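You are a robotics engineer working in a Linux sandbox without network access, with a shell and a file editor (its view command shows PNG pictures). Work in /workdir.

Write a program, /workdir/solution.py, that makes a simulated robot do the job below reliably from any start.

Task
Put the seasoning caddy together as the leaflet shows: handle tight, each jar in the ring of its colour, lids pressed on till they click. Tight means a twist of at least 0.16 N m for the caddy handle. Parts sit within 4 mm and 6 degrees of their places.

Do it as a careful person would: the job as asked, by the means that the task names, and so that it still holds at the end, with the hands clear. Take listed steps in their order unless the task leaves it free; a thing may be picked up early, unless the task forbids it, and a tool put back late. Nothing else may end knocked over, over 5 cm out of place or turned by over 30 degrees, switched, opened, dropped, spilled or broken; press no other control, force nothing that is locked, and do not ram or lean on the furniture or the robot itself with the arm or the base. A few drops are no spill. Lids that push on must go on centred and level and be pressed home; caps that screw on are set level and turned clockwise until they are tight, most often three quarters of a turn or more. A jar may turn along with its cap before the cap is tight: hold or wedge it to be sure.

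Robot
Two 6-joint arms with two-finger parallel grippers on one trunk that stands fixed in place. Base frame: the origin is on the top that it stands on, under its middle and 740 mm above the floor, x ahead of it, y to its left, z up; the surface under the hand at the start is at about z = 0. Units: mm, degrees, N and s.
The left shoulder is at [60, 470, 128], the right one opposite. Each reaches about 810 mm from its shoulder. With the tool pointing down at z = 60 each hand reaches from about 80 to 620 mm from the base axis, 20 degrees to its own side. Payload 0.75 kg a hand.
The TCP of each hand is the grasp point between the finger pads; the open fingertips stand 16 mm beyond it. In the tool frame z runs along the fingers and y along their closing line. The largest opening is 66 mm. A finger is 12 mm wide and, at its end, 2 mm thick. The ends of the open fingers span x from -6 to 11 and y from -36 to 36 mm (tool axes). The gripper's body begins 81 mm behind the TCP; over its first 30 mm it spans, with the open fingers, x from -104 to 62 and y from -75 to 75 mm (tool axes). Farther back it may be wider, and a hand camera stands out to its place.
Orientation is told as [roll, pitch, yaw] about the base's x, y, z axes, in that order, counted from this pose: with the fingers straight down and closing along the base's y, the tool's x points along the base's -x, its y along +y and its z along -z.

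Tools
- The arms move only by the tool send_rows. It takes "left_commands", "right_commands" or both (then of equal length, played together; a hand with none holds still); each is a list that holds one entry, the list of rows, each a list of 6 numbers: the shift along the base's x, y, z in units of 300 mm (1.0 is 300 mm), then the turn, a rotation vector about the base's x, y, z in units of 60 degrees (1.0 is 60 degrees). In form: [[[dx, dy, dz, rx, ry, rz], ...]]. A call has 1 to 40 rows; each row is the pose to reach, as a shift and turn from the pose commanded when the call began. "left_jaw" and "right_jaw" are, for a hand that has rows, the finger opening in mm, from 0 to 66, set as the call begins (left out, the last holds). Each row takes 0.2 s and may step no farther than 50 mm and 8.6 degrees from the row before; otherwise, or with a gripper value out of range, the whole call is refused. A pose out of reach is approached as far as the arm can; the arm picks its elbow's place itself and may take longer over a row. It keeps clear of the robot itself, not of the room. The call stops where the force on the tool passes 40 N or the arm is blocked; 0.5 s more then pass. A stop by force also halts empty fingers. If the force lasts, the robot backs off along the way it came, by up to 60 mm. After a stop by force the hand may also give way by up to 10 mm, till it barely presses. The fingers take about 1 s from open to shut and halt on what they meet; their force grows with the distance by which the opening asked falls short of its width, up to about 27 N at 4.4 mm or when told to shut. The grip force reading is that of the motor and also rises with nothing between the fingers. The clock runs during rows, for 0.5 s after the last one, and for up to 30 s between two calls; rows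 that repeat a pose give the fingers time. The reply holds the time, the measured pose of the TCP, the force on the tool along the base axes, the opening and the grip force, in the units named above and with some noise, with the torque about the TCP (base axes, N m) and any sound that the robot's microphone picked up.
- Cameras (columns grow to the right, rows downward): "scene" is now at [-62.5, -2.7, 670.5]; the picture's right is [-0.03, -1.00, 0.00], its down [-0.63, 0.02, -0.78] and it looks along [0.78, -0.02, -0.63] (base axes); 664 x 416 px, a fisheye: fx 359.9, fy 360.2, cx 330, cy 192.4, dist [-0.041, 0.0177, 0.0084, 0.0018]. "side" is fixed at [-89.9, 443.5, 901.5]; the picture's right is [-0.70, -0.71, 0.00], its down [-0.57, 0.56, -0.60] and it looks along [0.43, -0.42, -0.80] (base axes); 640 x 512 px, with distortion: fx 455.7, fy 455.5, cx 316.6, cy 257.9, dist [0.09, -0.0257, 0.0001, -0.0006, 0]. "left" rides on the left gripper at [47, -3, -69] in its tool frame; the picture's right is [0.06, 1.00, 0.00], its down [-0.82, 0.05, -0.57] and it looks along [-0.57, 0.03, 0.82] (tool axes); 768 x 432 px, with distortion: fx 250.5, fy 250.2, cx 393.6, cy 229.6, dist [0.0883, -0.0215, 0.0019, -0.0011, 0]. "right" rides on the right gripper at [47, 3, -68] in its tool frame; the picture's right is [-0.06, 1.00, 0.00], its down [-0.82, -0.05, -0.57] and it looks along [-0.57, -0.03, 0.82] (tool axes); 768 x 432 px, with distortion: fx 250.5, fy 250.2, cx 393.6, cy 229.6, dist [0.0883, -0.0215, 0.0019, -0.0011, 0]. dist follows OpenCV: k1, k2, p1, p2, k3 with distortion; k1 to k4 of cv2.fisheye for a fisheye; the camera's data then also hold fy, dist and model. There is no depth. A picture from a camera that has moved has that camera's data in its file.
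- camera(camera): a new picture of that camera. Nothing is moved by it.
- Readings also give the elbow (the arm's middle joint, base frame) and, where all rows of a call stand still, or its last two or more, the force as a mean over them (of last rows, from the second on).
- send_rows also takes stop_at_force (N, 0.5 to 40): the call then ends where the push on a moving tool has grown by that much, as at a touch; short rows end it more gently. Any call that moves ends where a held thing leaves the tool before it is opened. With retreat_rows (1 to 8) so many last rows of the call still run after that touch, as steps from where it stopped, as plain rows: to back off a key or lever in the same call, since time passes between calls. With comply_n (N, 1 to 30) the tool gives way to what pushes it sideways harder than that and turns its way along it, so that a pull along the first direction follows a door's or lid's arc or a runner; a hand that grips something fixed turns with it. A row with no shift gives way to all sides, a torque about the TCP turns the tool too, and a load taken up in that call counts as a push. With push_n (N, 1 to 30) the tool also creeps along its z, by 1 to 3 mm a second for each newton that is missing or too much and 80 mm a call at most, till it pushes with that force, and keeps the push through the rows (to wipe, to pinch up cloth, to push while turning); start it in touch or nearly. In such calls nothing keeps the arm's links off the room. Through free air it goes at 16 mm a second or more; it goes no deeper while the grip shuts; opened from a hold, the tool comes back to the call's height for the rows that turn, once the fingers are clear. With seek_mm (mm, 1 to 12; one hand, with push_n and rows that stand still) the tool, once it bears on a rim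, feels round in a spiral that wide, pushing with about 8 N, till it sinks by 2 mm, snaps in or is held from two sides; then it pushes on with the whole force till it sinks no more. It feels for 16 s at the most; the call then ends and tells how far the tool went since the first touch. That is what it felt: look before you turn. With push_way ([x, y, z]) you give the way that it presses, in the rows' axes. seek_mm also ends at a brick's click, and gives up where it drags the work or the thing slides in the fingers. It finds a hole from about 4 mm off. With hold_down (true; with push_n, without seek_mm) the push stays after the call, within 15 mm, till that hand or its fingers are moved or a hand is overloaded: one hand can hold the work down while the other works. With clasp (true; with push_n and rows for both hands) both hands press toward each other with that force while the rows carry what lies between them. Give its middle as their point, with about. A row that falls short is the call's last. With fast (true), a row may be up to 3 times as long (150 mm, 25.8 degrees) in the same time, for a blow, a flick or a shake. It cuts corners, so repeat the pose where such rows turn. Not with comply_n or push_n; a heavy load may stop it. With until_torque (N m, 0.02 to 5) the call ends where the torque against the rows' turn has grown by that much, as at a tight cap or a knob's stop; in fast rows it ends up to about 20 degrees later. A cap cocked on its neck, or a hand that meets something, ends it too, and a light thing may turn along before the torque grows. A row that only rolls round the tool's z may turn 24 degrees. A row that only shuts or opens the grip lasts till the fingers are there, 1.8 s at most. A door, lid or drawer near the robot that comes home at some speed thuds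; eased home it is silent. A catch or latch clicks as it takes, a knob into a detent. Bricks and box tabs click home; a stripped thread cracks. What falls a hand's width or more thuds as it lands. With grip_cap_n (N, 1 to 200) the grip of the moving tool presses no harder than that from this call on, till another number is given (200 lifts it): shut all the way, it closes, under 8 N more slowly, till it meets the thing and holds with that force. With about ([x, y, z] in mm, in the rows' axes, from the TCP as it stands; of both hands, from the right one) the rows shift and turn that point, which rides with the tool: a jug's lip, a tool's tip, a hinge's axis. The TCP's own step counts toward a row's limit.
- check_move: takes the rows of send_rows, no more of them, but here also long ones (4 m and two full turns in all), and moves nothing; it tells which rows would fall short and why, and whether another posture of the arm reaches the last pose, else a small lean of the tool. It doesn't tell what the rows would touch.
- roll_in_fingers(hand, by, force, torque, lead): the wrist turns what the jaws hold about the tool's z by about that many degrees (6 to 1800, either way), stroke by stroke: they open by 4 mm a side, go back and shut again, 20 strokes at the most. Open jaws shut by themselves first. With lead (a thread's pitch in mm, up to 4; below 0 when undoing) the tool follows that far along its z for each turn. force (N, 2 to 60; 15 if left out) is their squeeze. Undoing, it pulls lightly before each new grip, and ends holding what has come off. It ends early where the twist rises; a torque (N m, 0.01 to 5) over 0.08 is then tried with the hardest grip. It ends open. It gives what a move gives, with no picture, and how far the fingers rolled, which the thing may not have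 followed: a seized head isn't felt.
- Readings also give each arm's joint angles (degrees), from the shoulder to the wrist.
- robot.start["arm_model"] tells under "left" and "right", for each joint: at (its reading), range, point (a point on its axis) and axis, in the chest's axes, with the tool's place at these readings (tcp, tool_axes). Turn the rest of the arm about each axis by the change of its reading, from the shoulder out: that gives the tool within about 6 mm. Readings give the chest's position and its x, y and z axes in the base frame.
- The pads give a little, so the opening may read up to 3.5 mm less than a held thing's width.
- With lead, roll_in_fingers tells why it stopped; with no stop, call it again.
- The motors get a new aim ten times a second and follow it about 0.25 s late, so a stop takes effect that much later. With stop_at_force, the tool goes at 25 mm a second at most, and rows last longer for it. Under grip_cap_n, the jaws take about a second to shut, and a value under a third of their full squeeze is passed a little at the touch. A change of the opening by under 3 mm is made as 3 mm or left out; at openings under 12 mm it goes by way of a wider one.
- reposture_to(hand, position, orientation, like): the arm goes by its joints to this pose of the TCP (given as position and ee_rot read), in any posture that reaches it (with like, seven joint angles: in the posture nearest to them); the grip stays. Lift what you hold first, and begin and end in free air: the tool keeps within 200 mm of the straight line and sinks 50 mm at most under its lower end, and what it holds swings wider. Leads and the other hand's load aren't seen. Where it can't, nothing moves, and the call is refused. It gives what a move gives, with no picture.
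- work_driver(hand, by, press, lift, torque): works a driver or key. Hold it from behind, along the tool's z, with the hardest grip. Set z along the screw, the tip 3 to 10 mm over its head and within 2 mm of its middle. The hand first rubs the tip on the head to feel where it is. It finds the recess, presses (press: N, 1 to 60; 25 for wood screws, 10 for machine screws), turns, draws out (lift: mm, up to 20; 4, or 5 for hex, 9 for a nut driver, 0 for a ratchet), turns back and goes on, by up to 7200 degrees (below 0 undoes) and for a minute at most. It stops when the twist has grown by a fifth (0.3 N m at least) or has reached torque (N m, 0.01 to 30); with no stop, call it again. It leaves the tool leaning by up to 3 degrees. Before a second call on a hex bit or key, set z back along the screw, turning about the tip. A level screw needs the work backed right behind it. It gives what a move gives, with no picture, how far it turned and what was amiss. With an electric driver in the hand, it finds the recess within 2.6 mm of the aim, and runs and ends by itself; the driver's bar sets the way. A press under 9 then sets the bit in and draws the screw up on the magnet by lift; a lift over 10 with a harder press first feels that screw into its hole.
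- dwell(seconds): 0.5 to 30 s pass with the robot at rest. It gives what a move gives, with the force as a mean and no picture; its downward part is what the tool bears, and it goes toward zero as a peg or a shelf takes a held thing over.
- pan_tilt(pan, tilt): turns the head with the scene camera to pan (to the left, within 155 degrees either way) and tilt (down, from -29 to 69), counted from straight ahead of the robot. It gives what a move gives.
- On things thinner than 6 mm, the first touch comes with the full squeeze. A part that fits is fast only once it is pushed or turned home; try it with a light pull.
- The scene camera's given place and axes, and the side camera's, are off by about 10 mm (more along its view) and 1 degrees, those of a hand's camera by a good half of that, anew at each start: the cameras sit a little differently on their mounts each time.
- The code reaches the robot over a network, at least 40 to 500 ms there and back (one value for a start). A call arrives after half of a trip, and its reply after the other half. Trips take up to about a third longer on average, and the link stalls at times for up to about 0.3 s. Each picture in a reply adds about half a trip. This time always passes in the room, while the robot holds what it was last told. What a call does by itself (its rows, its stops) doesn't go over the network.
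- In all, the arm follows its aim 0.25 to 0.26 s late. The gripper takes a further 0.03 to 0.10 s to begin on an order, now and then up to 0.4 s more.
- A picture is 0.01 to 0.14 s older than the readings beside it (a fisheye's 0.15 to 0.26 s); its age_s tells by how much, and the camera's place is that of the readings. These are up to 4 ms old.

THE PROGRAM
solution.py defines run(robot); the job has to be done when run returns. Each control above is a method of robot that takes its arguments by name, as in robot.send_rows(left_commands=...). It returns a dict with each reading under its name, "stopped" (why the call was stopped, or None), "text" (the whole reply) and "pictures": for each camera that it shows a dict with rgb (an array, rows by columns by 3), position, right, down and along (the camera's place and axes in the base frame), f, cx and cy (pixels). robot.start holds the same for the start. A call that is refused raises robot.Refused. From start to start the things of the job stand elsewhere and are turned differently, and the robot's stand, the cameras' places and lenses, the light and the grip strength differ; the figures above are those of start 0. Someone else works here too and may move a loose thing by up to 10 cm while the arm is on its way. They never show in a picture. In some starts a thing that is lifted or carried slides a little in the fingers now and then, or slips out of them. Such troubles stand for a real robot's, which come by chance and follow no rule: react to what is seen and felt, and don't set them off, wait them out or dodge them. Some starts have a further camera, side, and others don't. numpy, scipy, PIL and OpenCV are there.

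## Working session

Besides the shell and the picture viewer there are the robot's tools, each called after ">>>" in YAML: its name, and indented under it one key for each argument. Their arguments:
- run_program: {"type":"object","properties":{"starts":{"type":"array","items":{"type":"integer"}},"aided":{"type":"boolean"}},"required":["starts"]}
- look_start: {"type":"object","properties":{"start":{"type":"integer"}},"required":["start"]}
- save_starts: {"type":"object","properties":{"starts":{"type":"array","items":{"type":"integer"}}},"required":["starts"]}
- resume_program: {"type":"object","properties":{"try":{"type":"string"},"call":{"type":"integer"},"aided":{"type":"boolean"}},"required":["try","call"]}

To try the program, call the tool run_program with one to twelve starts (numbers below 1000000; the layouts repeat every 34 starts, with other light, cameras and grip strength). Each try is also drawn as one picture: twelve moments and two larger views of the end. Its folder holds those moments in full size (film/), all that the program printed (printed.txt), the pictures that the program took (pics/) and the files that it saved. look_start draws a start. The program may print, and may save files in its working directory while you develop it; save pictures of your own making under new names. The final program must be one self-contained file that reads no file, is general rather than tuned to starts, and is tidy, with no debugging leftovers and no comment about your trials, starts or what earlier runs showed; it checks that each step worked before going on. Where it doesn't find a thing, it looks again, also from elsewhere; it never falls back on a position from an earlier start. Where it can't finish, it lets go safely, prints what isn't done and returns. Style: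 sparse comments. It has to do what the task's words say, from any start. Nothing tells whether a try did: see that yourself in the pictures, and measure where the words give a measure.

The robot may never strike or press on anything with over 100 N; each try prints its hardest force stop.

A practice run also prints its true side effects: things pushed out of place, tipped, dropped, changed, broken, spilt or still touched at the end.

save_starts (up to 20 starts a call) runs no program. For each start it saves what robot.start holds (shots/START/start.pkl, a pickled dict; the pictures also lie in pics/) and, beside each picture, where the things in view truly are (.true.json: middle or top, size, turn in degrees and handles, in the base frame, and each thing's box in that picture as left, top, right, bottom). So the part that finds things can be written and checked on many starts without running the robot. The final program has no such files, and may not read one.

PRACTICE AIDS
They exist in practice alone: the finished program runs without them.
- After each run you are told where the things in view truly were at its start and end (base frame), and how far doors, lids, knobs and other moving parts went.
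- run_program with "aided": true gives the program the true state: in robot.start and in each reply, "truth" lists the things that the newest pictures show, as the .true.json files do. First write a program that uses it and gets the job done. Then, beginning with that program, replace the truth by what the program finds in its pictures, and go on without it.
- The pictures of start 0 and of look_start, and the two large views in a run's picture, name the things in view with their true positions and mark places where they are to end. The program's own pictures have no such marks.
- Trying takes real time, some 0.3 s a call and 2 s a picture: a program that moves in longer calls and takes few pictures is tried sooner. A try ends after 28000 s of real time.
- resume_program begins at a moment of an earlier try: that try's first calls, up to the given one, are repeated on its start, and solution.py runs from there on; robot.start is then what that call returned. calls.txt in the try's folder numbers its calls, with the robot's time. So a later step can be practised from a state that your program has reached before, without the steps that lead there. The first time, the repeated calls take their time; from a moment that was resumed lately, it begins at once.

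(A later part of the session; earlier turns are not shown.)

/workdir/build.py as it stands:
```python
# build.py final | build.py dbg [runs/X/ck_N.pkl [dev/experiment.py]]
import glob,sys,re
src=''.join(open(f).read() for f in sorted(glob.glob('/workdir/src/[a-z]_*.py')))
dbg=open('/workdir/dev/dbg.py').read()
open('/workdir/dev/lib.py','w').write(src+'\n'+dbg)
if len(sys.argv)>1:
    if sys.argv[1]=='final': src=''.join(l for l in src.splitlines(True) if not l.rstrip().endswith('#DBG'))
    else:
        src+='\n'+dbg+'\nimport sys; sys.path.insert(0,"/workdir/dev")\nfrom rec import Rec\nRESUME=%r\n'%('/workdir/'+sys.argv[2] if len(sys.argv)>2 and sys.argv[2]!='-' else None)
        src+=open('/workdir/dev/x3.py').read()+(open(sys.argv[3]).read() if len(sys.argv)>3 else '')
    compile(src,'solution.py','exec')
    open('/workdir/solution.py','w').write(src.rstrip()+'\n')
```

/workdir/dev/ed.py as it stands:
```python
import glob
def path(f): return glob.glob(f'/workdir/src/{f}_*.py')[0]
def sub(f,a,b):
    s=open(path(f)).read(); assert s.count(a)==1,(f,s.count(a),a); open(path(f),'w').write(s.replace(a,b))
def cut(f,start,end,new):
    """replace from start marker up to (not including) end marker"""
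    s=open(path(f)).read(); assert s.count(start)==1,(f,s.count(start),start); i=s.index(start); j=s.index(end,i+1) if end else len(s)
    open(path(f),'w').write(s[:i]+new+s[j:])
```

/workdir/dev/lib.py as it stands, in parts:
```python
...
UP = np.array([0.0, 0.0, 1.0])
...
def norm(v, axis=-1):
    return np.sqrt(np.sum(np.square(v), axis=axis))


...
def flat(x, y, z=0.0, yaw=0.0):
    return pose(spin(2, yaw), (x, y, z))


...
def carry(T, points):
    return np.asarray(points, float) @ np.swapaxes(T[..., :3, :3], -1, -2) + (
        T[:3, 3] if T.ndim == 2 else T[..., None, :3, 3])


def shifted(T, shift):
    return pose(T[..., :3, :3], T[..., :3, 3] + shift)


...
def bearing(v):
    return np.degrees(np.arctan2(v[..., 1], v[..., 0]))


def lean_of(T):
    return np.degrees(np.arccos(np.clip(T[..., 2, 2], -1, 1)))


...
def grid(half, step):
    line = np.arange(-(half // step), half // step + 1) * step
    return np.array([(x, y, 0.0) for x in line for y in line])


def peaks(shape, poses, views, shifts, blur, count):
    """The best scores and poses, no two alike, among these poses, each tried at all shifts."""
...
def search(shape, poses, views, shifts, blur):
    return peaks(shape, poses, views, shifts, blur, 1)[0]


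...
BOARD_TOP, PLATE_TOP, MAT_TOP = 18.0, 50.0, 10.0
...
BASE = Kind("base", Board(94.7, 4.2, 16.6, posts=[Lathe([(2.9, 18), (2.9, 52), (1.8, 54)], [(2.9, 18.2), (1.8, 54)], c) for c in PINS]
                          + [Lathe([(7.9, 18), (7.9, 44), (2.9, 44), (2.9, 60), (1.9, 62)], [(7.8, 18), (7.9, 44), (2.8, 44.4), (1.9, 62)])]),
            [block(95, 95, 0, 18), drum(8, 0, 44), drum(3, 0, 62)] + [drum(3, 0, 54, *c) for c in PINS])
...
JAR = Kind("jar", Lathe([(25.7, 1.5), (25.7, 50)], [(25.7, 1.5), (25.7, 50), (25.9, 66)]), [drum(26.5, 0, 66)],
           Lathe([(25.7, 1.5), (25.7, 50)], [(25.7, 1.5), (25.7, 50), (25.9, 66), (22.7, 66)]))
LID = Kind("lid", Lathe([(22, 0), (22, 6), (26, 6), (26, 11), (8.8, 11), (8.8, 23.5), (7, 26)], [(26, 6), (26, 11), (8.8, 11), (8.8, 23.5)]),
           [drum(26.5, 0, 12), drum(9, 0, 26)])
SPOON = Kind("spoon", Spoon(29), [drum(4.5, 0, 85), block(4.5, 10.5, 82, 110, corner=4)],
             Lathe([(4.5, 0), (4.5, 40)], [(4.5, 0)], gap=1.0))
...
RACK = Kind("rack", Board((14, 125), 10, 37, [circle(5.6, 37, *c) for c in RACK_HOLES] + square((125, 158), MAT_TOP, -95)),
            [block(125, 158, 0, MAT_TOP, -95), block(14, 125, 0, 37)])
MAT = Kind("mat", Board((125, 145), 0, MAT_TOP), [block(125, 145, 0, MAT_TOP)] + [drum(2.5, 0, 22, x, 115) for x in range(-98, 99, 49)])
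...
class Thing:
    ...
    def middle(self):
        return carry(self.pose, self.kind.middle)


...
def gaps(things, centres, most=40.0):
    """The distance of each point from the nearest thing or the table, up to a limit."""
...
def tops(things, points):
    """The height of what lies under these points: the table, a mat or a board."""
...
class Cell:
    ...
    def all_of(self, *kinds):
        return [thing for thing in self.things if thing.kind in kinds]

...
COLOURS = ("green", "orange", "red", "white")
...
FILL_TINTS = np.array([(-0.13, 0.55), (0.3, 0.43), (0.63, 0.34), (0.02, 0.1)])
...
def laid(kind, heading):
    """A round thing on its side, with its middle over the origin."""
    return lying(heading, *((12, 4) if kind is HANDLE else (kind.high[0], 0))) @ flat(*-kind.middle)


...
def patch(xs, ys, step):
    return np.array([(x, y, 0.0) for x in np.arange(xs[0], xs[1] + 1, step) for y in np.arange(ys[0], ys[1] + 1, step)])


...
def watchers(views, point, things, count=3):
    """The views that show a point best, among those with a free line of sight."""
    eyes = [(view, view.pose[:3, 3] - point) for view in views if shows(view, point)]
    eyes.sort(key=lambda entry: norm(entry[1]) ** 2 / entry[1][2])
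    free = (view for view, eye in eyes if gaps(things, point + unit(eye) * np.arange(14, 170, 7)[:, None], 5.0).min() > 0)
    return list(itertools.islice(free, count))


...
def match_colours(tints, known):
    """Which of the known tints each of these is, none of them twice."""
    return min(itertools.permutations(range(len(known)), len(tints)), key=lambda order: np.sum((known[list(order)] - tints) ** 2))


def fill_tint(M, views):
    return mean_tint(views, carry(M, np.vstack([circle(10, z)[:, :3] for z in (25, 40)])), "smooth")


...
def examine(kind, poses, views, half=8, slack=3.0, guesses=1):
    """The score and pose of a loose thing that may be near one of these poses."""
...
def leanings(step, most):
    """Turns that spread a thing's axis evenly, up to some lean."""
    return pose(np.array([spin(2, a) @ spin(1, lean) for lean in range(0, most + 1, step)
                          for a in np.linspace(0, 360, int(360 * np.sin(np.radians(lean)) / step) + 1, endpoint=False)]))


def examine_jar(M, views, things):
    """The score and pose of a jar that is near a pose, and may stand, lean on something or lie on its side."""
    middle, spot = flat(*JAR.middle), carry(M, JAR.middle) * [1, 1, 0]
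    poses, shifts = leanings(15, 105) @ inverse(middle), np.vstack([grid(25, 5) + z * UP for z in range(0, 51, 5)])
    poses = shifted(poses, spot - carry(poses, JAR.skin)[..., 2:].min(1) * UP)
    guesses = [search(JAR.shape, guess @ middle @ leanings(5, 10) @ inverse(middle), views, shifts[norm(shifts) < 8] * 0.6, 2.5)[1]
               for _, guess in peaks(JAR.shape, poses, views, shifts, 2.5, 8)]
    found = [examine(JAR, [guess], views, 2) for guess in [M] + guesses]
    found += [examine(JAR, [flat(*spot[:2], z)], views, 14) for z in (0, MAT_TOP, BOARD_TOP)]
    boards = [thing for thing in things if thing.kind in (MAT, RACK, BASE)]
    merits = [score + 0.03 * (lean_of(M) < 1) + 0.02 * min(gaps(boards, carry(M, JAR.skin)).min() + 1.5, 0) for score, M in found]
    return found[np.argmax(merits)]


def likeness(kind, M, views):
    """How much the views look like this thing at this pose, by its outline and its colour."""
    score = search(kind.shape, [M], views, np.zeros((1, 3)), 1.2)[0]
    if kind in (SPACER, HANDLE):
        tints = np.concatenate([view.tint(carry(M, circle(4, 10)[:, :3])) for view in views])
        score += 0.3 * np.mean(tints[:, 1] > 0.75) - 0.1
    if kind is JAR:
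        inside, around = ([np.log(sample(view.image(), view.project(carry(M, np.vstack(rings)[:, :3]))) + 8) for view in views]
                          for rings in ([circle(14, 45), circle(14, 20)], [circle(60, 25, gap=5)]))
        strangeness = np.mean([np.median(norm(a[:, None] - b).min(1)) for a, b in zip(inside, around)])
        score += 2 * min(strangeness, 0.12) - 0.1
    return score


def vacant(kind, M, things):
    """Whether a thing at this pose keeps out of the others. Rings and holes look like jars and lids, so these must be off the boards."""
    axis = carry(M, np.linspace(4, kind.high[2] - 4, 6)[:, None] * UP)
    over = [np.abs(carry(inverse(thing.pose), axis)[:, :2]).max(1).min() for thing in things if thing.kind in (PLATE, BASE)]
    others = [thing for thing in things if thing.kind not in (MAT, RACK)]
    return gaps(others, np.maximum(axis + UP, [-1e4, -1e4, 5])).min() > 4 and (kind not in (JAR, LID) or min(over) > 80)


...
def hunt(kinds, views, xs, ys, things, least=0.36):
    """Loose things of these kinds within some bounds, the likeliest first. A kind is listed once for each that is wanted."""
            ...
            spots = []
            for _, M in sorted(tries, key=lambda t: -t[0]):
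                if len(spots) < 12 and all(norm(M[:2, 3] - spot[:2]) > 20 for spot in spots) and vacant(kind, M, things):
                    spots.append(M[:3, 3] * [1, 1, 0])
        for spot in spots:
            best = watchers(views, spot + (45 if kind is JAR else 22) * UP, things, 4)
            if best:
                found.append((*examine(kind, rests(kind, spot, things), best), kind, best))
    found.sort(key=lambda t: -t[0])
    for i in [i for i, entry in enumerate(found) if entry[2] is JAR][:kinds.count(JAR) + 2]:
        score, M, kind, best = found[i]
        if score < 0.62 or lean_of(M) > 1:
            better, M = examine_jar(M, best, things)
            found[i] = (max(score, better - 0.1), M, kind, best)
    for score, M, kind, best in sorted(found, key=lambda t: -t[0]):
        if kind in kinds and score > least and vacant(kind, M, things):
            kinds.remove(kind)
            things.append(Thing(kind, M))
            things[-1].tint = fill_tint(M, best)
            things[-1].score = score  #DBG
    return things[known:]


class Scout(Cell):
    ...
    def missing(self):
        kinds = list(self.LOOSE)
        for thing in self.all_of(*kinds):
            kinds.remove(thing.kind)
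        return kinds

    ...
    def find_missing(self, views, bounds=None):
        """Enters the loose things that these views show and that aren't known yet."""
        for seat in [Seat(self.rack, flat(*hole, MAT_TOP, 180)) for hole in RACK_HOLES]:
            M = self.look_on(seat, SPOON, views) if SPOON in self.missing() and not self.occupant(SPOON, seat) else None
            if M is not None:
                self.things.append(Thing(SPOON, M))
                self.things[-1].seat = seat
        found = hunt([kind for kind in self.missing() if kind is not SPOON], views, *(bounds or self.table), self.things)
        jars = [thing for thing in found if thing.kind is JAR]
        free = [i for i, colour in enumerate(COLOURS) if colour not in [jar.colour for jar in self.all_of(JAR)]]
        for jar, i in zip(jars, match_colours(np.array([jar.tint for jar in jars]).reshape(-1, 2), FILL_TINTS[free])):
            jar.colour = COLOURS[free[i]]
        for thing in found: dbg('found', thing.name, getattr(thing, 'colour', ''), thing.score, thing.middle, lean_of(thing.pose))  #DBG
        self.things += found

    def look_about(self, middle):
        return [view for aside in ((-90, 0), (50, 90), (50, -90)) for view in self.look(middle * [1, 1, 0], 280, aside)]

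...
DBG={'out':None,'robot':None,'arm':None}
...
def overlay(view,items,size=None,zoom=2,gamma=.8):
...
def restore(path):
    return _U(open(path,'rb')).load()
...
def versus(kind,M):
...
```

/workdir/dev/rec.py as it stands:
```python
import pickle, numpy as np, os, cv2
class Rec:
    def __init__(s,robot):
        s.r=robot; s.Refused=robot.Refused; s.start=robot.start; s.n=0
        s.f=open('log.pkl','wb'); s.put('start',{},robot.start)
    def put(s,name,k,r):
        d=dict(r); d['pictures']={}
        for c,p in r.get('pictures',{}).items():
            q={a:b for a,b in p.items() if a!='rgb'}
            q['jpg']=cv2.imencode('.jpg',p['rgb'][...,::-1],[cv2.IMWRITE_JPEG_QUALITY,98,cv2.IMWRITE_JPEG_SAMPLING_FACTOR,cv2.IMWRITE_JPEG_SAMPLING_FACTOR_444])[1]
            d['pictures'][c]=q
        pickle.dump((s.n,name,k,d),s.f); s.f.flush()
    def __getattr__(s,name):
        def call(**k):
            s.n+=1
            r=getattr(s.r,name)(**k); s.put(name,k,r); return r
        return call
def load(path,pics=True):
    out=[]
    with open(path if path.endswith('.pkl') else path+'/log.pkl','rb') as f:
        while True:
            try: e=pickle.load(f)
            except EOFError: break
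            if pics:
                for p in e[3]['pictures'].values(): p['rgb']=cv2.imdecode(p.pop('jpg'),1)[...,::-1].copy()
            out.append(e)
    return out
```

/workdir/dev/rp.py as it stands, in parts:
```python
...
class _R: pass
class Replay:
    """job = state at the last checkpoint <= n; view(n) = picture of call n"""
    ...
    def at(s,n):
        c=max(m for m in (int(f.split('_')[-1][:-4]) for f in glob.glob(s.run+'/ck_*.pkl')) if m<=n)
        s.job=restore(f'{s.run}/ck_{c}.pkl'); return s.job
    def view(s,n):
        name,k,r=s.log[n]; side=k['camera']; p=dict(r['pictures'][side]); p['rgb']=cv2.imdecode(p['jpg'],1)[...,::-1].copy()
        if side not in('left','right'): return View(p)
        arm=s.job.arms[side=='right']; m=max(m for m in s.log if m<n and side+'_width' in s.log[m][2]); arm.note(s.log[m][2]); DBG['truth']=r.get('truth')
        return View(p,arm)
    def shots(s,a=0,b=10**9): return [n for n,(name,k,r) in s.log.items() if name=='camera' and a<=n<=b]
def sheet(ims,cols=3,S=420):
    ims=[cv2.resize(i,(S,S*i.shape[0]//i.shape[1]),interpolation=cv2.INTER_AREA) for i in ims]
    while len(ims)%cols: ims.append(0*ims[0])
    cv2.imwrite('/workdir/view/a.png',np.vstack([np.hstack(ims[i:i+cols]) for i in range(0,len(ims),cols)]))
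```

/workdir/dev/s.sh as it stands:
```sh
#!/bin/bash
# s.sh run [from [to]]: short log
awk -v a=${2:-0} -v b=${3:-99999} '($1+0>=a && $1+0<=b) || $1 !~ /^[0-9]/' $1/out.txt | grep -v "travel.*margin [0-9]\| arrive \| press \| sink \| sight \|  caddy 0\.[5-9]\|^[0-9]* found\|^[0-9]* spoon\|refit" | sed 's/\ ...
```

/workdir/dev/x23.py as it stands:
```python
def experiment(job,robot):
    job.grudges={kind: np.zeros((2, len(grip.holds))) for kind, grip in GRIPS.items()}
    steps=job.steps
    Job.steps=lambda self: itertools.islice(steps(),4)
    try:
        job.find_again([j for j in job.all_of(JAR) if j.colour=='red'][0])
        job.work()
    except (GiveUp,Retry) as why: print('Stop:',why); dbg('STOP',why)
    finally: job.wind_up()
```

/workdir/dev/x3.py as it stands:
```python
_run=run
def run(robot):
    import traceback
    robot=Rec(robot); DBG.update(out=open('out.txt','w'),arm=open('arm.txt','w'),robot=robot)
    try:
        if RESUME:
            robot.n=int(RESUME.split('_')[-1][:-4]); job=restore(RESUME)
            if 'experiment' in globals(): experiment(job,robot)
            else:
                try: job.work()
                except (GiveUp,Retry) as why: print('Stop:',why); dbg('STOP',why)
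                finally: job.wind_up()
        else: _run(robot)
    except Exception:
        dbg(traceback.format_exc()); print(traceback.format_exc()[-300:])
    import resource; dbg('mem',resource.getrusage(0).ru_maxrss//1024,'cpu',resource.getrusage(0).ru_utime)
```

```bash
cd /workdir && W=190 dev/s.sh runs/039_start102 436 700 | grep -vE 'sink|arrive' | cut -c1-170 | head -40; python3 build.py dbg runs/036_start102/ck_480.pkl dev/x23.py
```

```text
551 bent right [264 -89.4 191] 77.42 [0 0 1]
556 DONE jar [0.7 0.2 0] 480.80 864.80
556 plan jar [323 -265 53.7] 10.92 right hold 3 cost 0.17 0.03 0.00 to [320 -195 10] 0.00 True
558 spot jar 0.61 [3.5 -7.8 -0.2 1.5 -1 2] T[-1.7 -0.8 10.7] tilt 10/0
562 closed 51.30 [0.6 0.2 1.2 -0.1 0.1 0]
565 load 51.30 0.13 159 [-0.2 0 -0.5 0.2 -1.5 0.2] 0.60 154 [-2.3 0.2 9.9 2.2 -9.6 -2.3] alt T[-4.2 0.8 0] tilt 10/10
568 probe [0 0] [0.3 -0.1 0.5]
572 spot jar 0.80 [0.6 -0.1 -0.4 0 0 0] T[-3.4 0.9 -0.4] tilt 0/0
572 plan jar [321 -195 42.6] 0.00 right hold 4 cost 0.00 0.00 0.00 to [290 33.1 17.8] 0.00 True
574 spot jar 0.80 [-0.1 0.1 0.5 0 0 0] T[-3.6 1 0.1] tilt 0/0
578 closed 51.90 [0.4 -1 -0.4 0 0.4 0.1]
579 bent right [288 34.2 132] 1.71 [0 0 0]
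582 load 51.90 0.41 169 [0.2 0.6 -0.3 0 0.2 -0.1] 0.41 169 [0.2 0.6 -0.3 0 0.2 -0.1] T[-4.6 0.2 0.2] tilt 0/0
592 probe [0 0] [0.2 0.1 -31.5]
596 spot jar 0.68 [0.3 0.1 0 0 0 0] T[-5.3 0.5 0] tilt 0/0
596 DONE jar [0.3 0.1 0] 480.80 930.20
600 mem 166 cpu 11.02
```

>>> resume_program:
  try: "036_start102"
  call: 480
  aided: true

```text
start 102: the program ran to its end; ended at 1078 s after 185 calls; force stops 1, the hardest at 43 N; side effects: none; picture: runs/040_start102/film.png
truly, at the start (base frame, mm): caddy base middle [329.0, -19.0, 31.0], turned -103.0 degrees; brass spacer middle [136.0, 352.0, 13.0], turned -115.0 degrees; brass spacer middle [497.0, 207.0, 8.0], turned -92.0 degrees; brass spacer middle [501.0, 423.0, 8.0], turned -59.0 degrees; brass spacer middle [451.0, 368.0, 23.0], turned 4.0 degrees; jar holder plate middle [352.0, 246.0, 23.0], turned -93.0 degrees; chilli flake jar middle [340.0, -192.0, 43.0], turned -90.0 degrees; seasoning spoon middle [420.0, -210.0, 65.0], turned -90.0 degrees; sugar jar middle [327.0, -273.0, 43.0], turned 36.0 degrees; seasoning spoon middle [420.0, -280.0, 65.0], turned -90.0 degrees; peanut jar middle [340.0, -356.0, 43.0], turned -90.0 degrees; seasoning spoon middle [420.0, -350.0, 65.0], turned -90.0 degrees; green chilli jar middle [504.0, -393.0, 33.0], turned 79.0 degrees; seasoning spoon middle [420.0, -420.0, 65.0], turned -90.0 degrees; caddy handle middle [554.0, 398.0, 12.0], turned 71.0 degrees; jar lid middle [149.0, -112.0, 13.0], turned 25.0 degrees
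truly, at the end (base frame, mm): caddy base middle [326.0, -18.0, 31.0], turned -102.0 degrees; brass spacer middle [266.0, 76.0, 31.0], turned -57.0 degrees; brass spacer middle [231.0, -79.0, 31.0], turned -5.0 degrees; brass spacer middle [388.0, -114.0, 31.0], turned -96.0 degrees; jar holder plate middle [327.0, -18.0, 37.0], turned -103.0 degrees; chilli flake jar middle [277.0, -45.0, 64.0], turned -146.0 degrees; seasoning spoon middle [420.0, -210.0, 65.0], turned -90.0 degrees; sugar jar middle [290.0, -209.0, 36.0], turned -84.0 degrees; seasoning spoon middle [420.0, -280.0, 65.0], turned -90.0 degrees; peanut jar middle [376.0, 13.0, 51.0], turned -41.0 degrees; seasoning spoon middle [420.0, -350.0, 65.0], turned -90.0 degrees; green chilli jar middle [504.0, -393.0, 33.0], turned 79.0 degrees; seasoning spoon middle [420.0, -420.0, 65.0], turned -90.0 degrees; caddy handle middle [326.0, -18.0, 97.0], turned -150.0 degrees; jar lid middle [149.0, -112.0, 13.0], turned 25.0 degrees; jar lid middle [245.0, -274.0, 23.0], turned 90.0 degrees
Stop: the hand was stopped: stopped in row 3 (right hand): the held thing left the tool; the commanded pose is now the measured one
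The right hand: the jar has slipped out of the fingers
Not done: 2 x jar
Not done: 4 x lid
Not done: 4 x spoon
```

```bash
cd /workdir && W=190 dev/s.sh runs/040_start102 436 700 | grep -vE 'sink|arrive' | cut -c1-170 | head -40
```

```text
526 fill in 87 [260 -589 30] 1
529 fill in 50 [112 249 30] 1
532 fill in 29 [138 -626 30] 1
534 fill in 25 [132 -627 30] 1
536 fill in 15 [430 -129 30] 1
538 fill in 9 [560 -559 30] 1
538 DONE jar [0.3 0.9 0] 843.70 858.10
538 plan jar [324 -272 43.3] 0.01 right hold 4 cost 0.00 0.00 0.00 to [272 -49.3 18.2] 0.00 True
540 spot jar 0.71 [-0.1 -0.3 -0.2 0 0 0] T[-3.5 0.8 0.1] tilt 0/0
544 closed 51.30 [0.2 0.1 -0.3 0.2 0 0.2]
547 load 51.30 0.34 167 [0.5 0.3 -1 -0.2 -0.5 0] 0.37 167 [0.5 0.2 -0.9 -0.1 -0.6 -0.1] T[-4.7 0.3 0.4] tilt 6/6
548 RETRY the hand was stopped: stopped in row 3 (right hand): the force on the tool passed its limit at 43 N (the readings are from after the stop); the commanded pose i
552 load 51.00 0.21 167 [0.2 -0.5 0.1 0.7 0.2 0] 0.41 166 [0.6 0.1 -3.4 1.5 6.7 1.2] alt T[-4.2 0 0.1] tilt 6/6
555 probe [0 0] [1.1 0 0.7]
559 spot jar 0.70 [1.3 0.6 0.2 0 0 0] T[-3.7 0.6 0.2] tilt 0/0
559 plan jar [321 -194 43.2] 0.00 right hold 3 cost 1.28 1.14 0.00 to [273 -49.5 17.9] 0.00 True
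561 spot jar 0.77 [0.4 0.2 -0.1 0 0 0] T[-3.3 0.9 0.1] tilt 0/0
566 closed 51.90 [-0.8 -0.6 -0.4 0.2 0.1 0.1]
569 load 51.90 0.17 159 [0.8 0 -1.4 -0.8 -0.1 -0.9] 0.23 161 [3.5 -0.1 -0.6 3.1 1.9 -0.4] T[10.9 5.9 -7.2] tilt 1/54
570 probe [0 0] [-1.2 10.4 19.6]
571 RETRY something is in the way of the jar
575 load 51.30 0.09 159 [-0.3 0.3 0.2 0 -0.7 0.3] 0.14 184 [-5 -0.3 4.1 7.5 18.5 1.7] alt T[16.3 7.8 -23.1] tilt 18/78
580 probe [0 0] [-1.2 0.3 -10.2]
584 spot jar 0.12 [-3 -8.7 0.2 0 0 0] T[5 5.3 7.2] tilt 0/90
584 RETRY the jar is not where it was thought to be
593 plan jar [239 -210 30.8] 0.00 right hold 5 cost 2.28 2.14 0.00 to [273 -49.7 17.8] 0.00 True
595 spot jar 0.37 [6 -0.3 0 0 0 0] T[-6.5 -1.4 -5.2] tilt 0/90
599 closed 52.50 [-0.1 1.2 0.9 -0.1 -0.2 -0.3]
602 load 49.50 0.12 169 [0 -0.1 -0.3 0.1 0.3 -0.1] 0.19 206 [-11.9 0.5 7.3 2.9 4.9 0] alt T[1.2 10.5 -8.6] tilt 5/98
603 probe [0 0] [6.7 0.7 24.5]
604 RETRY something is in the way of the jar
608 load 50.10 0.14 211 [-0.6 0 1 0.6 -1.7 -1.5] 0.18 228 [-10.4 -0.1 -4.5 -3.1 -10.8 0.8] T[5.3 10.6 -12] tilt 1/105
614 probe [0 0] [0.5 0.9 -9.8]
618 spot jar 0.33 [2.6 -5.7 -0.1 0 0 0] T[0.6 11.3 6.9] tilt 0/90
618 RETRY the jar is not where it was thought to be
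627 plan jar [322 -204 34.5] 0.00 right hold 2 cost 4.12 3.56 0.00 to [272 -49 17.9] 0.00 True
629 spot jar 0.39 [4.7 -3 0 0 0 0] T[4.8 4.9 -1.5] tilt 0/90
633 RETRY the fingers missed the jar
642 plan jar [285 -209 30.5] 0.00 right hold 6 cost 5.12 4.56 0.00 to [272 -49 17.9] 0.00 True
644 spot jar 0.28 [7.2 -9 -0.1 0 0 0] T[8.2 -3.9 -5.5] tilt 0/89
```

```bash
cd /workdir && grep -E 'found|seated' runs/040_start102/out.txt runs/039_start102/out.txt | cut -c1-120; cat > dev/t107.py <<'E'
from rp import *
R=Replay('040_start102',593)
ims=[]
for n in R.shots(481,490)+R.shots(585,594)+R.shots(619,628):
    v=R.view(n); im=v.picture['rgb'][...,::-1].copy(); cv2.putText(im,str(n),(10,30),0,1,(0,255,255),2); ims.append(im)
    t=DBG['truth']; t=t['things'] if isinstance(t,dict) else t
    print(n,[(x['name'][:6],x['centre'],x['tilt']) for x in t if x['name'].endswith(' jar') and x['name'][:5] in('sugar','chill')])
sheet(ims,3,520)
E
python3 dev/t107.py
```

```text
runs/040_start102/out.txt:538 found jar red 0.59 [501 -391 32.8] 0.01
runs/040_start102/out.txt:593 found jar white 0.36 [239 -210 30.8] 0.00
runs/040_start102/out.txt:627 found jar white 0.41 [322 -204 34.5] 0.00
runs/040_start102/out.txt:642 found jar white 0.47 [285 -209 30.5] 0.00
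runs/040_start102/out.txt:653 found jar white 0.43 [284 -207 34.9] 0.00
runs/039_start102/out.txt:556 found jar red 0.76 [323 -265 53.7] 10.92
482 [('chilli', [273.0, -94.0, 83.0], 0), ('sugar ', [327.0, -273.0, 43.0], 0)]
484 [('chilli', [273.0, -94.0, 83.0], 0), ('sugar ', [327.0, -273.0, 43.0], 0)]
486 [('chilli', [273.0, -94.0, 83.0], 0), ('sugar ', [327.0, -273.0, 43.0], 0)]
488 [('chilli', [273.0, -94.0, 83.0], 0), ('sugar ', [327.0, -273.0, 43.0], 0)]
490 [('chilli', [273.0, -94.0, 83.0], 0), ('sugar ', [327.0, -273.0, 43.0], 0)]
589 [('chilli', [278.0, -45.0, 64.0], 46), ('sugar ', [252.0, -209.0, 36.0], 90)]
591 [('chilli', [278.0, -45.0, 64.0], 46), ('sugar ', [252.0, -209.0, 36.0], 90)]
593 [('chilli', [278.0, -45.0, 64.0], 46), ('sugar ', [252.0, -209.0, 36.0], 90)]
623 [('chilli', [277.0, -45.0, 64.0], 45), ('sugar ', [322.0, -212.0, 36.0], 90)]
625 [('chilli', [277.0, -45.0, 64.0], 45), ('sugar ', [322.0, -212.0, 36.0], 90)]
627 [('chilli', [277.0, -45.0, 64.0], 45), ('sugar ', [322.0, -212.0, 36.0], 90)]
```

View /workdir/view/a.png

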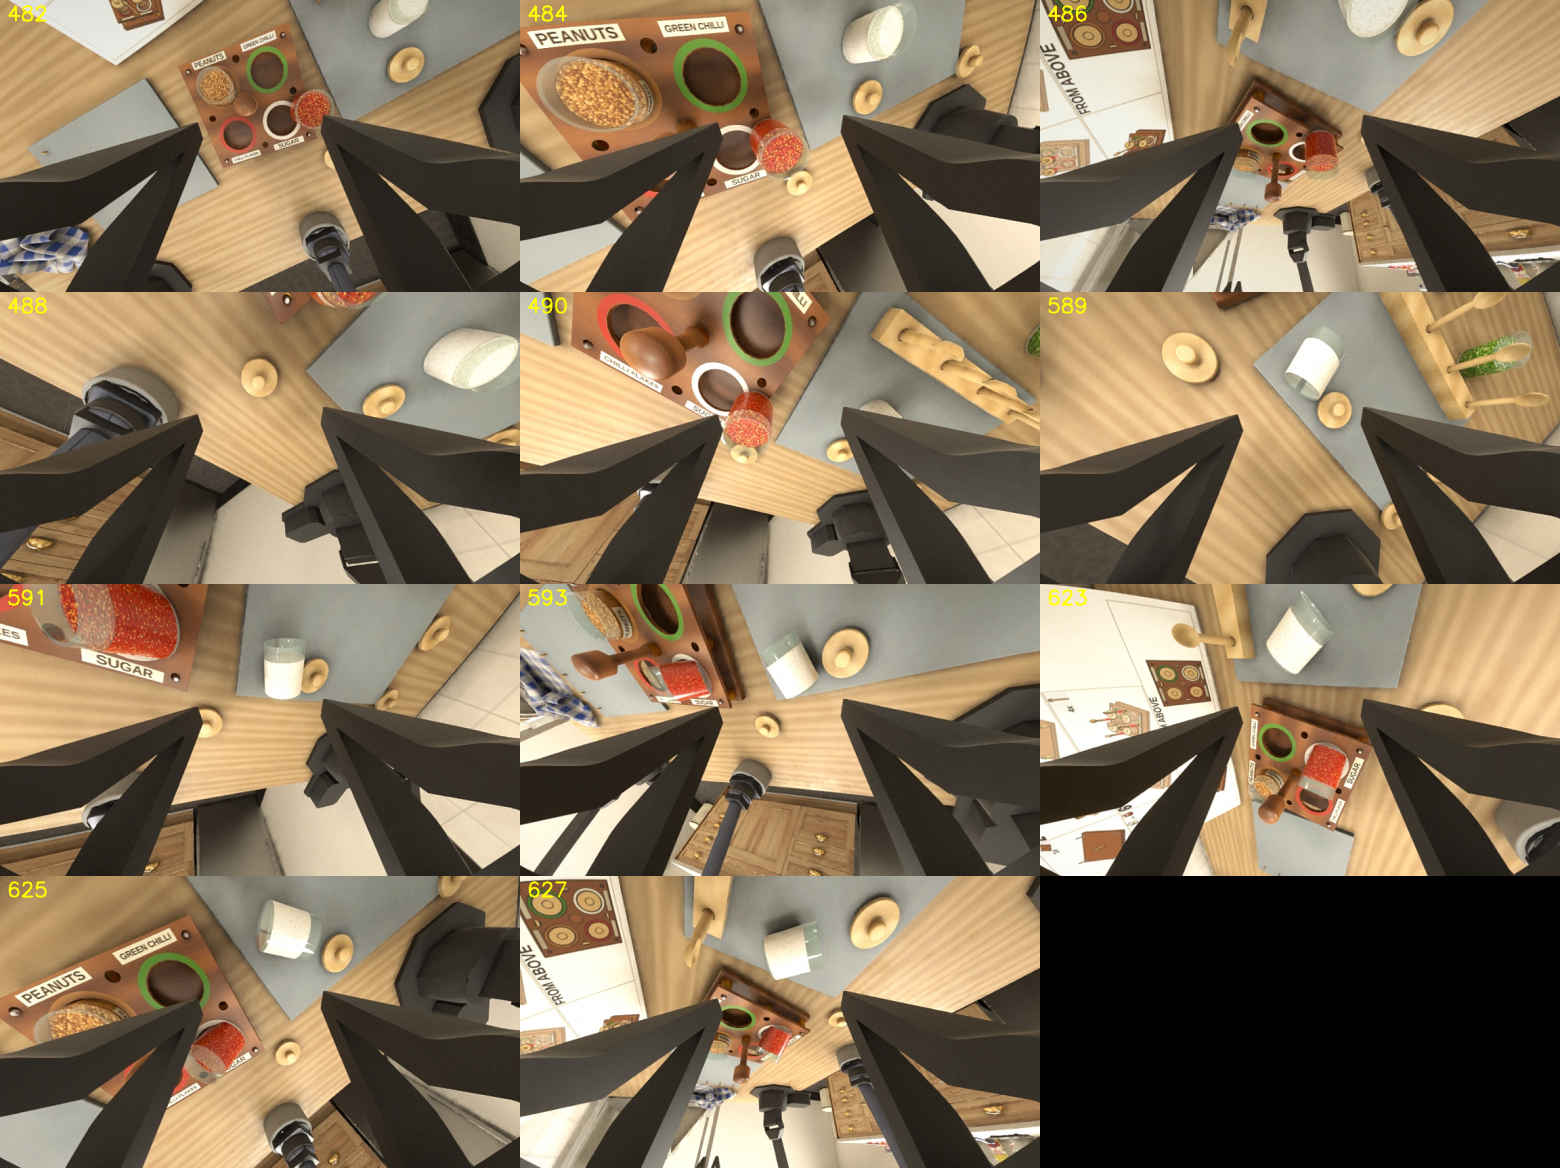

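```bash
cd /workdir && cat > dev/t108.py <<'E'
from rp import *
import rp
DBG['robot']=rp._R()
rows=[]
for run in sorted(glob.glob('runs/0{}*_start*'.format('3')))+sorted(glob.glob('runs/029_start*')):
    cks=sorted(int(f.split('_')[-1][:-4]) for f in glob.glob(run+'/ck_*.pkl'))
    if not cks or cks[0]>200: continue
    job=restore(f'{run}/ck_{cks[0]}.pkl')
    for j in job.all_of(JAR):
        d=norm(FILL_TINTS-j.tint); i=COLOURS.index(j.colour)
        rows.append((j.colour,*j.tint,d[i],np.delete(d,i).min()))
for c in COLOURS:
    a=np.array([r[1:] for r in rows if r[0]==c]); print(c,len(a),a[:,:2].mean(0).round(2),a[:,:2].std(0).round(2),'own max %.2f'%a[:,2].max(),'margin min %.2f'%(a[:,3]-a[:,2]).min())
E
python3 dev/t108.py
```

```text
green 33 [-0.14  0.56] [0.04 0.09] own max 0.23 margin min 0.19
orange 33 [0.27 0.41] [0.03 0.04] own max 0.13 margin min 0.19
red 33 [0.64 0.32] [0.06 0.05] own max 0.22 margin min 0.15
white 33 [0.01 0.09] [0.03 0.04] own max 0.11 margin min 0.28
```

```bash
cd /workdir && cat > dev/e30.py <<'E'
from ed import *
cut('h','def examine_jar(','def likeness(','''def tumbles(spot, views, things, count):
    """The best scores and poses of a jar at any lean near a spot."""
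    poses, top = leanings(15, 105) @ flat(*-JAR.middle), tops(things, spot + grid(50, 25)).max()
    poses = shifted(poses, spot * [1, 1, 0] - carry(poses, JAR.skin)[..., 2:].min(1) * UP)
    return peaks(JAR.shape, poses, views, np.vstack([grid(25, 5) + z * UP for z in np.arange(0, top + 6, 5)]), 2.5, count)


def examine_jar(M, views, things):
    """The score and pose of a jar that is near a pose, and may stand, lean on something or lie on its side."""
    spot, nods = carry(M, JAR.middle), flat(*JAR.middle) @ leanings(5, 10) @ flat(*-JAR.middle)
    guesses = [search(JAR.shape, guess @ nods, views, np.vstack([grid(4, 2) + z * UP for z in (-2, 0, 2)]), 2.5)[1]
               for _, guess in tumbles(spot, views, things, 8)]
    found = [examine(JAR, [guess], views, 2) for guess in [M] + guesses]
    found += [examine(JAR, [flat(*spot[:2], z)], views, 14) for z in (0, MAT_TOP, BOARD_TOP)]
    boards = [thing for thing in things if thing.kind in (MAT, RACK, BASE)]
    merits = [score + 0.03 * (lean_of(M) < 1) + 0.02 * min(gaps(boards, carry(M, JAR.skin)).min() + 1.5, 0) for score, M in found]
    return found[np.argmax(merits)]


''')
cut('h','''    found.sort(key=lambda t: -t[0])''','''    return things[known:]''','''    for score, M, kind, best in sorted(found, key=lambda t: -t[0]):
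        if kind in kinds and score > least and vacant(kind, M, things):
            kinds.remove(kind)
            if kind is JAR and (score < 0.62 or lean_of(M) > 1):
                M = examine_jar(M, best, things)[1]
            things.append(Thing(kind, M))
            things[-1].tint = fill_tint(M, best)
            things[-1].score = score  #DBG
''')
s=open(path('h')).read().rstrip()+'''


def stray_jars(views, xs, ys, things):
    """The jars, of the colours that these things lack, that may have tumbled or landed on something within some bounds."""
    near = [(spot, watchers(views, spot + 45 * UP, [], 4)) for spot in patch(xs, ys, 50)]
    tries = [(*tumbles(spot, best, things, 1)[0], best) for spot, best in near if len(best) > 1]
    taken, found = [thing.middle for thing in things if thing.kind in (JAR, LID)], []
    for _, M, best in sorted(tries, key=lambda t: -t[0]):
        if len(found) < 6 and all(norm(carry(M, JAR.middle) - middle)[()] > 35 for middle in taken):
            taken.append(carry(M, JAR.middle))
            found.append((*examine_jar(M, best, things), best))
    jars = {thing.colour: None for thing in things if thing.kind is JAR}
    for score, M, best in sorted(found, key=lambda t: -t[0]):
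        colour = COLOURS[norm(FILL_TINTS - fill_tint(M, best)).argmin()]
        dbg('  stray', colour, score, carry(M, JAR.middle), lean_of(M), versus(JAR, M))  #DBG
        if score > 0.48 and colour not in jars:
            jars[colour] = Thing(JAR, M)
            jars[colour].colour = colour
    return [jar for jar in jars.values() if jar]


'''.replace('[()]','')
open(path('h'),'w').write(s)
cut('i','''        found = hunt([kind for kind in self.missing() if kind is not SPOON]''','''    def look_about(''','''        bounds, skipped = bounds or self.table, (SPOON, JAR) if self.all_of(JAR) else (SPOON,)
        found = hunt([kind for kind in self.missing() if kind not in skipped], views, *bounds, self.things)
        jars = [thing for thing in found if thing.kind is JAR]
        for jar, i in zip(jars, match_colours(np.array([jar.tint for jar in jars]).reshape(-1, 2), FILL_TINTS)):
            jar.colour = COLOURS[i]
        for thing in found: dbg('found', thing.name, getattr(thing, 'colour', ''), thing.score, thing.middle, lean_of(thing.pose))  #DBG
        self.things += found
        if JAR in self.missing():
            self.things += stray_jars(views, *bounds, self.things)

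''')
E
cd dev && python3 e30.py; cd .. && python3 build.py && cat > dev/t109.py <<'E'
from rp import *
import time
def test(run,ck,a,b,colour,mid,drop=()):
    R=Replay(run,ck); job=R.job; views=[R.view(n) for n in R.shots(a,b)]
    T={}
    for n in R.shots(a,b):
        R.view(n); t=DBG['truth']; t=t['things'] if isinstance(t,dict) else t
        for x in t: T[x['name']]=x
    DBG['truth']=list(T.values())
    things=[t for t in job.things if not(t.kind is JAR and t.colour in (colour,*drop))]
    DBG['out']=sys.stdout; t0=time.time(); print('==',run,a,colour,len(views))
    f=stray_jars(views,*[np.clip([at-150,at+150],*e) for at,e in zip(mid,job.table)],things)
    print([(j.colour,j.middle.round()) for j in f],'%.0fs'%(time.time()-t0)); DBG['out']=None
test('040_start102',538,481,486,'red',(331,-167))
test('040_start102',593,585,593,'white',(250,-210),['red'])
test('040_start102',627,619,627,'white',(320,-210),['red'])
test('036_start102',456,450,456,'red',(336,-191))
test('036_start102',512,505,512,'red',(258,-169))
E
python3 dev/t109.py
```

```text
== 040_start102 481 red 3
   stray orange 0.77 [356 -67.8 33.6] 0.00 T[-20.0 -80.8 -17.4] tilt 0/0
   stray orange 0.66 [274 -49.0 35.6] 0.01 T[1.0 45.0 -47.4] tilt 0/0
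   stray red 0.54 [269 -92.5 83.0] 0.01 T[-3.7 1.5 0] tilt 0/0
   stray red 0.48 [267 -91.3 80.5] 6.19 T[-6.2 2.7 -2.5] tilt 6/0
   stray white 0.25 [245 -159 49.5] 0.00 T[-28.3 -65.0 -33.5] tilt 0/0
   stray white 0.21 [172 -195 39.4] 106.78 T[-101 -101 -43.6] tilt 107/0
[('red', array([269., -92.,  83.]))] 41s
== 040_start102 585 white 3
   stray red 0.56 [271 -40.1 59.2] 57.29 T[-7.2 4.9 -4.8] tilt 57/46
   stray white 0.46 [239 -210 31.4] 0.00 T[-12.7 -0.5 -4.6] tilt 0/90
   stray orange 0.45 [315 -168 59.0] 46.92 T[63.1 41.3 23.0] tilt 47/90
   stray orange 0.45 [259 -137 41.3] 46.88 T[7.4 72.5 5.3] tilt 47/90
   stray white 0.20 [224 -398 49.4] 68.94 T[-28.0 -189 13.4] tilt 69/90
   stray white 0.11 [224 -329 42.6] 101.74 T[-28.3 -120 6.6] tilt 102/90
[('red', array([271., -40.,  59.]))] 22s
== 040_start102 619 white 3
   stray red 0.51 [272 -38.3 56.5] 59.34 T[-4.6 6.7 -7.5] tilt 59/45
   stray white 0.44 [323 -204 32.0] 0.00 T[1.0 8.2 -4.0] tilt 0/90
   stray orange 0.43 [445 -158 94.5] 53.29 T[123 54.1 58.5] tilt 53/90
   stray orange 0.32 [144 -38.7 88.6] 60.66 T[-133 6.3 24.6] tilt 61/45
   stray orange 0.23 [437 -86.0 58.5] 100.24 T[61.0 -99.0 7.5] tilt 100/0
   stray orange 0.22 [170 -116 42.1] 32.55 T[-107 -71.1 -21.9] tilt 33/45
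[('red', array([272., -38.,  57.]))] 37s
== 036_start102 450 red 3
   stray red 0.71 [329 -153 50.3] 49.23 T[-3.3 1.1 0.3] tilt 49/50
   stray orange 0.67 [268 -41.4 40.0] 33.70 T[-108 -54.4 -11.0] tilt 34/0
   stray orange 0.61 [355 -69.0 34.8] 0.01 T[-21.2 -82.0 -16.2] tilt 0/0
   stray orange 0.43 [376 -121 56.2] 11.26 T[43.9 33.2 6.2] tilt 11/50
   stray orange 0.43 [181 -340 40.8] 33.80 T[-146 -66.8 -2.2] tilt 34/0
   stray orange 0.31 [259 -123 31.8] 0.00 T[-72.6 31.2 -18.2] tilt 0/50
[('red', array([ 329., -153.,   50.]))] 34s
== 036_start102 505 red 3
   stray green 0.74 [357 -63.5 71.5] 26.31 T[-1.6 3.5 20.5] tilt 26/0
   stray red 0.59 [255 -164 35.4] 88.87 T[-4.2 1.2 -0.6] tilt 89/90
   stray orange 0.58 [272 -45.7 56.8] 55.72 T[-87.0 21.3 5.8] tilt 56/0
   stray orange 0.37 [261 -77.5 61.2] 98.21 T[1.8 87.5 25.2] tilt 98/90
   stray white 0.26 [349 -212 65.3] 56.20 T[22.1 61.0 22.3] tilt 56/0
   stray orange 0.25 [169 -338 39.7] 35.31 T[-158 -65.2 -3.3] tilt 35/0
[('red', array([ 255., -164.,   35.]))] 36s
```

```bash
cd /workdir && cat > dev/t110.py <<'E'
from rp import *
ims=[]
for ck,a,b,c in [(593,585,593,(248,-208,36)),(627,619,627,(318,-211,36))]:
    R=Replay('040_start102',ck); job=R.job; views=[R.view(n) for n in R.shots(a,b)]
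    poses=[shifted(laid(JAR,h),np.array([*c[:2],10.])) for h in range(0,360,10)]
    for s,M in peaks(JAR.shape,poses,views,grid(6,2),2.5,3):
        sc,M2=examine(JAR,[M],views,2); print('%.2f'%s,carry(M,JAR.middle).round(),round(bearing(M[:3,2])),'-> %.2f'%sc,carry(M2,JAR.middle).round(),round(lean_of(M2)),[round(search(JAR.shape,[M2],[v],np.zeros((1,3)),1.2)[0],2) for v in views])
    M=peaks(JAR.shape,poses,views,grid(6,2),2.5,1)[0][1]
    ims+=[overlay(v,[(JAR.shape,M)],'auto') for v in views]
    print([(round(float(s),2),carry(M,JAR.middle).round(),round(lean_of(M))) for s,M in tumbles(np.array(c)*1.,views,job.things,8)])
sheet(ims,3,420)
E
python3 dev/t110.py
```

```text
0.38 [ 248. -208.   36.] 10 -> 0.34 [ 248. -209.   36.] 90 [np.float64(0.37), np.float64(0.41), np.float64(0.29)]
0.36 [ 248. -208.   36.] 20 -> 0.33 [ 248. -209.   36.] 90 [np.float64(0.37), np.float64(0.41), np.float64(0.29)]
0.32 [ 248. -204.   36.] 20 -> 0.34 [ 248. -209.   36.] 90 [np.float64(0.37), np.float64(0.41), np.float64(0.29)]
[(0.41, array([ 248., -208.,   36.]), 90), (0.39, array([ 238., -208.,   33.]), 0), (0.38, array([ 243., -208.,   33.]), 0), (0.38, array([ 248., -208.,   32.]), 90), (0.38, array([ 243., -208.,   34.]), 105), (0.37, array([ 233., -213.,   39.]), 75), (0.37, array([ 243., -213.,   39.]), 15), (0.36, array([ 243., -208.,   39.]), 15)]
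0.45 [ 318. -211.   36.] -140 -> 0.36 [ 319. -211.   37.] 90 [np.float64(0.42), np.float64(0.44), np.float64(0.29)]
0.39 [ 318. -211.   36.] -130 -> 0.35 [ 318. -212.   35.] 92 [np.float64(0.34), np.float64(0.46), np.float64(0.27)]
0.36 [ 314. -211.   36.] -140 -> 0.34 [ 317. -212.   37.] 90 [np.float64(0.28), np.float64(0.46), np.float64(0.27)]
[(0.43, array([ 323., -206.,   39.]), 15), (0.42, array([ 328., -201.,   36.]), 90), (0.41, array([ 328., -201.,   42.]), 90), (0.41, array([ 323., -206.,   33.]), 0), (0.4, array([ 318., -211.,   36.]), 90), (0.39, array([ 323., -206.,   42.]), 30), (0.39, array([ 318., -211.,   36.]), 90), (0.38, array([ 318., -201.,   33.]), 0)]
```

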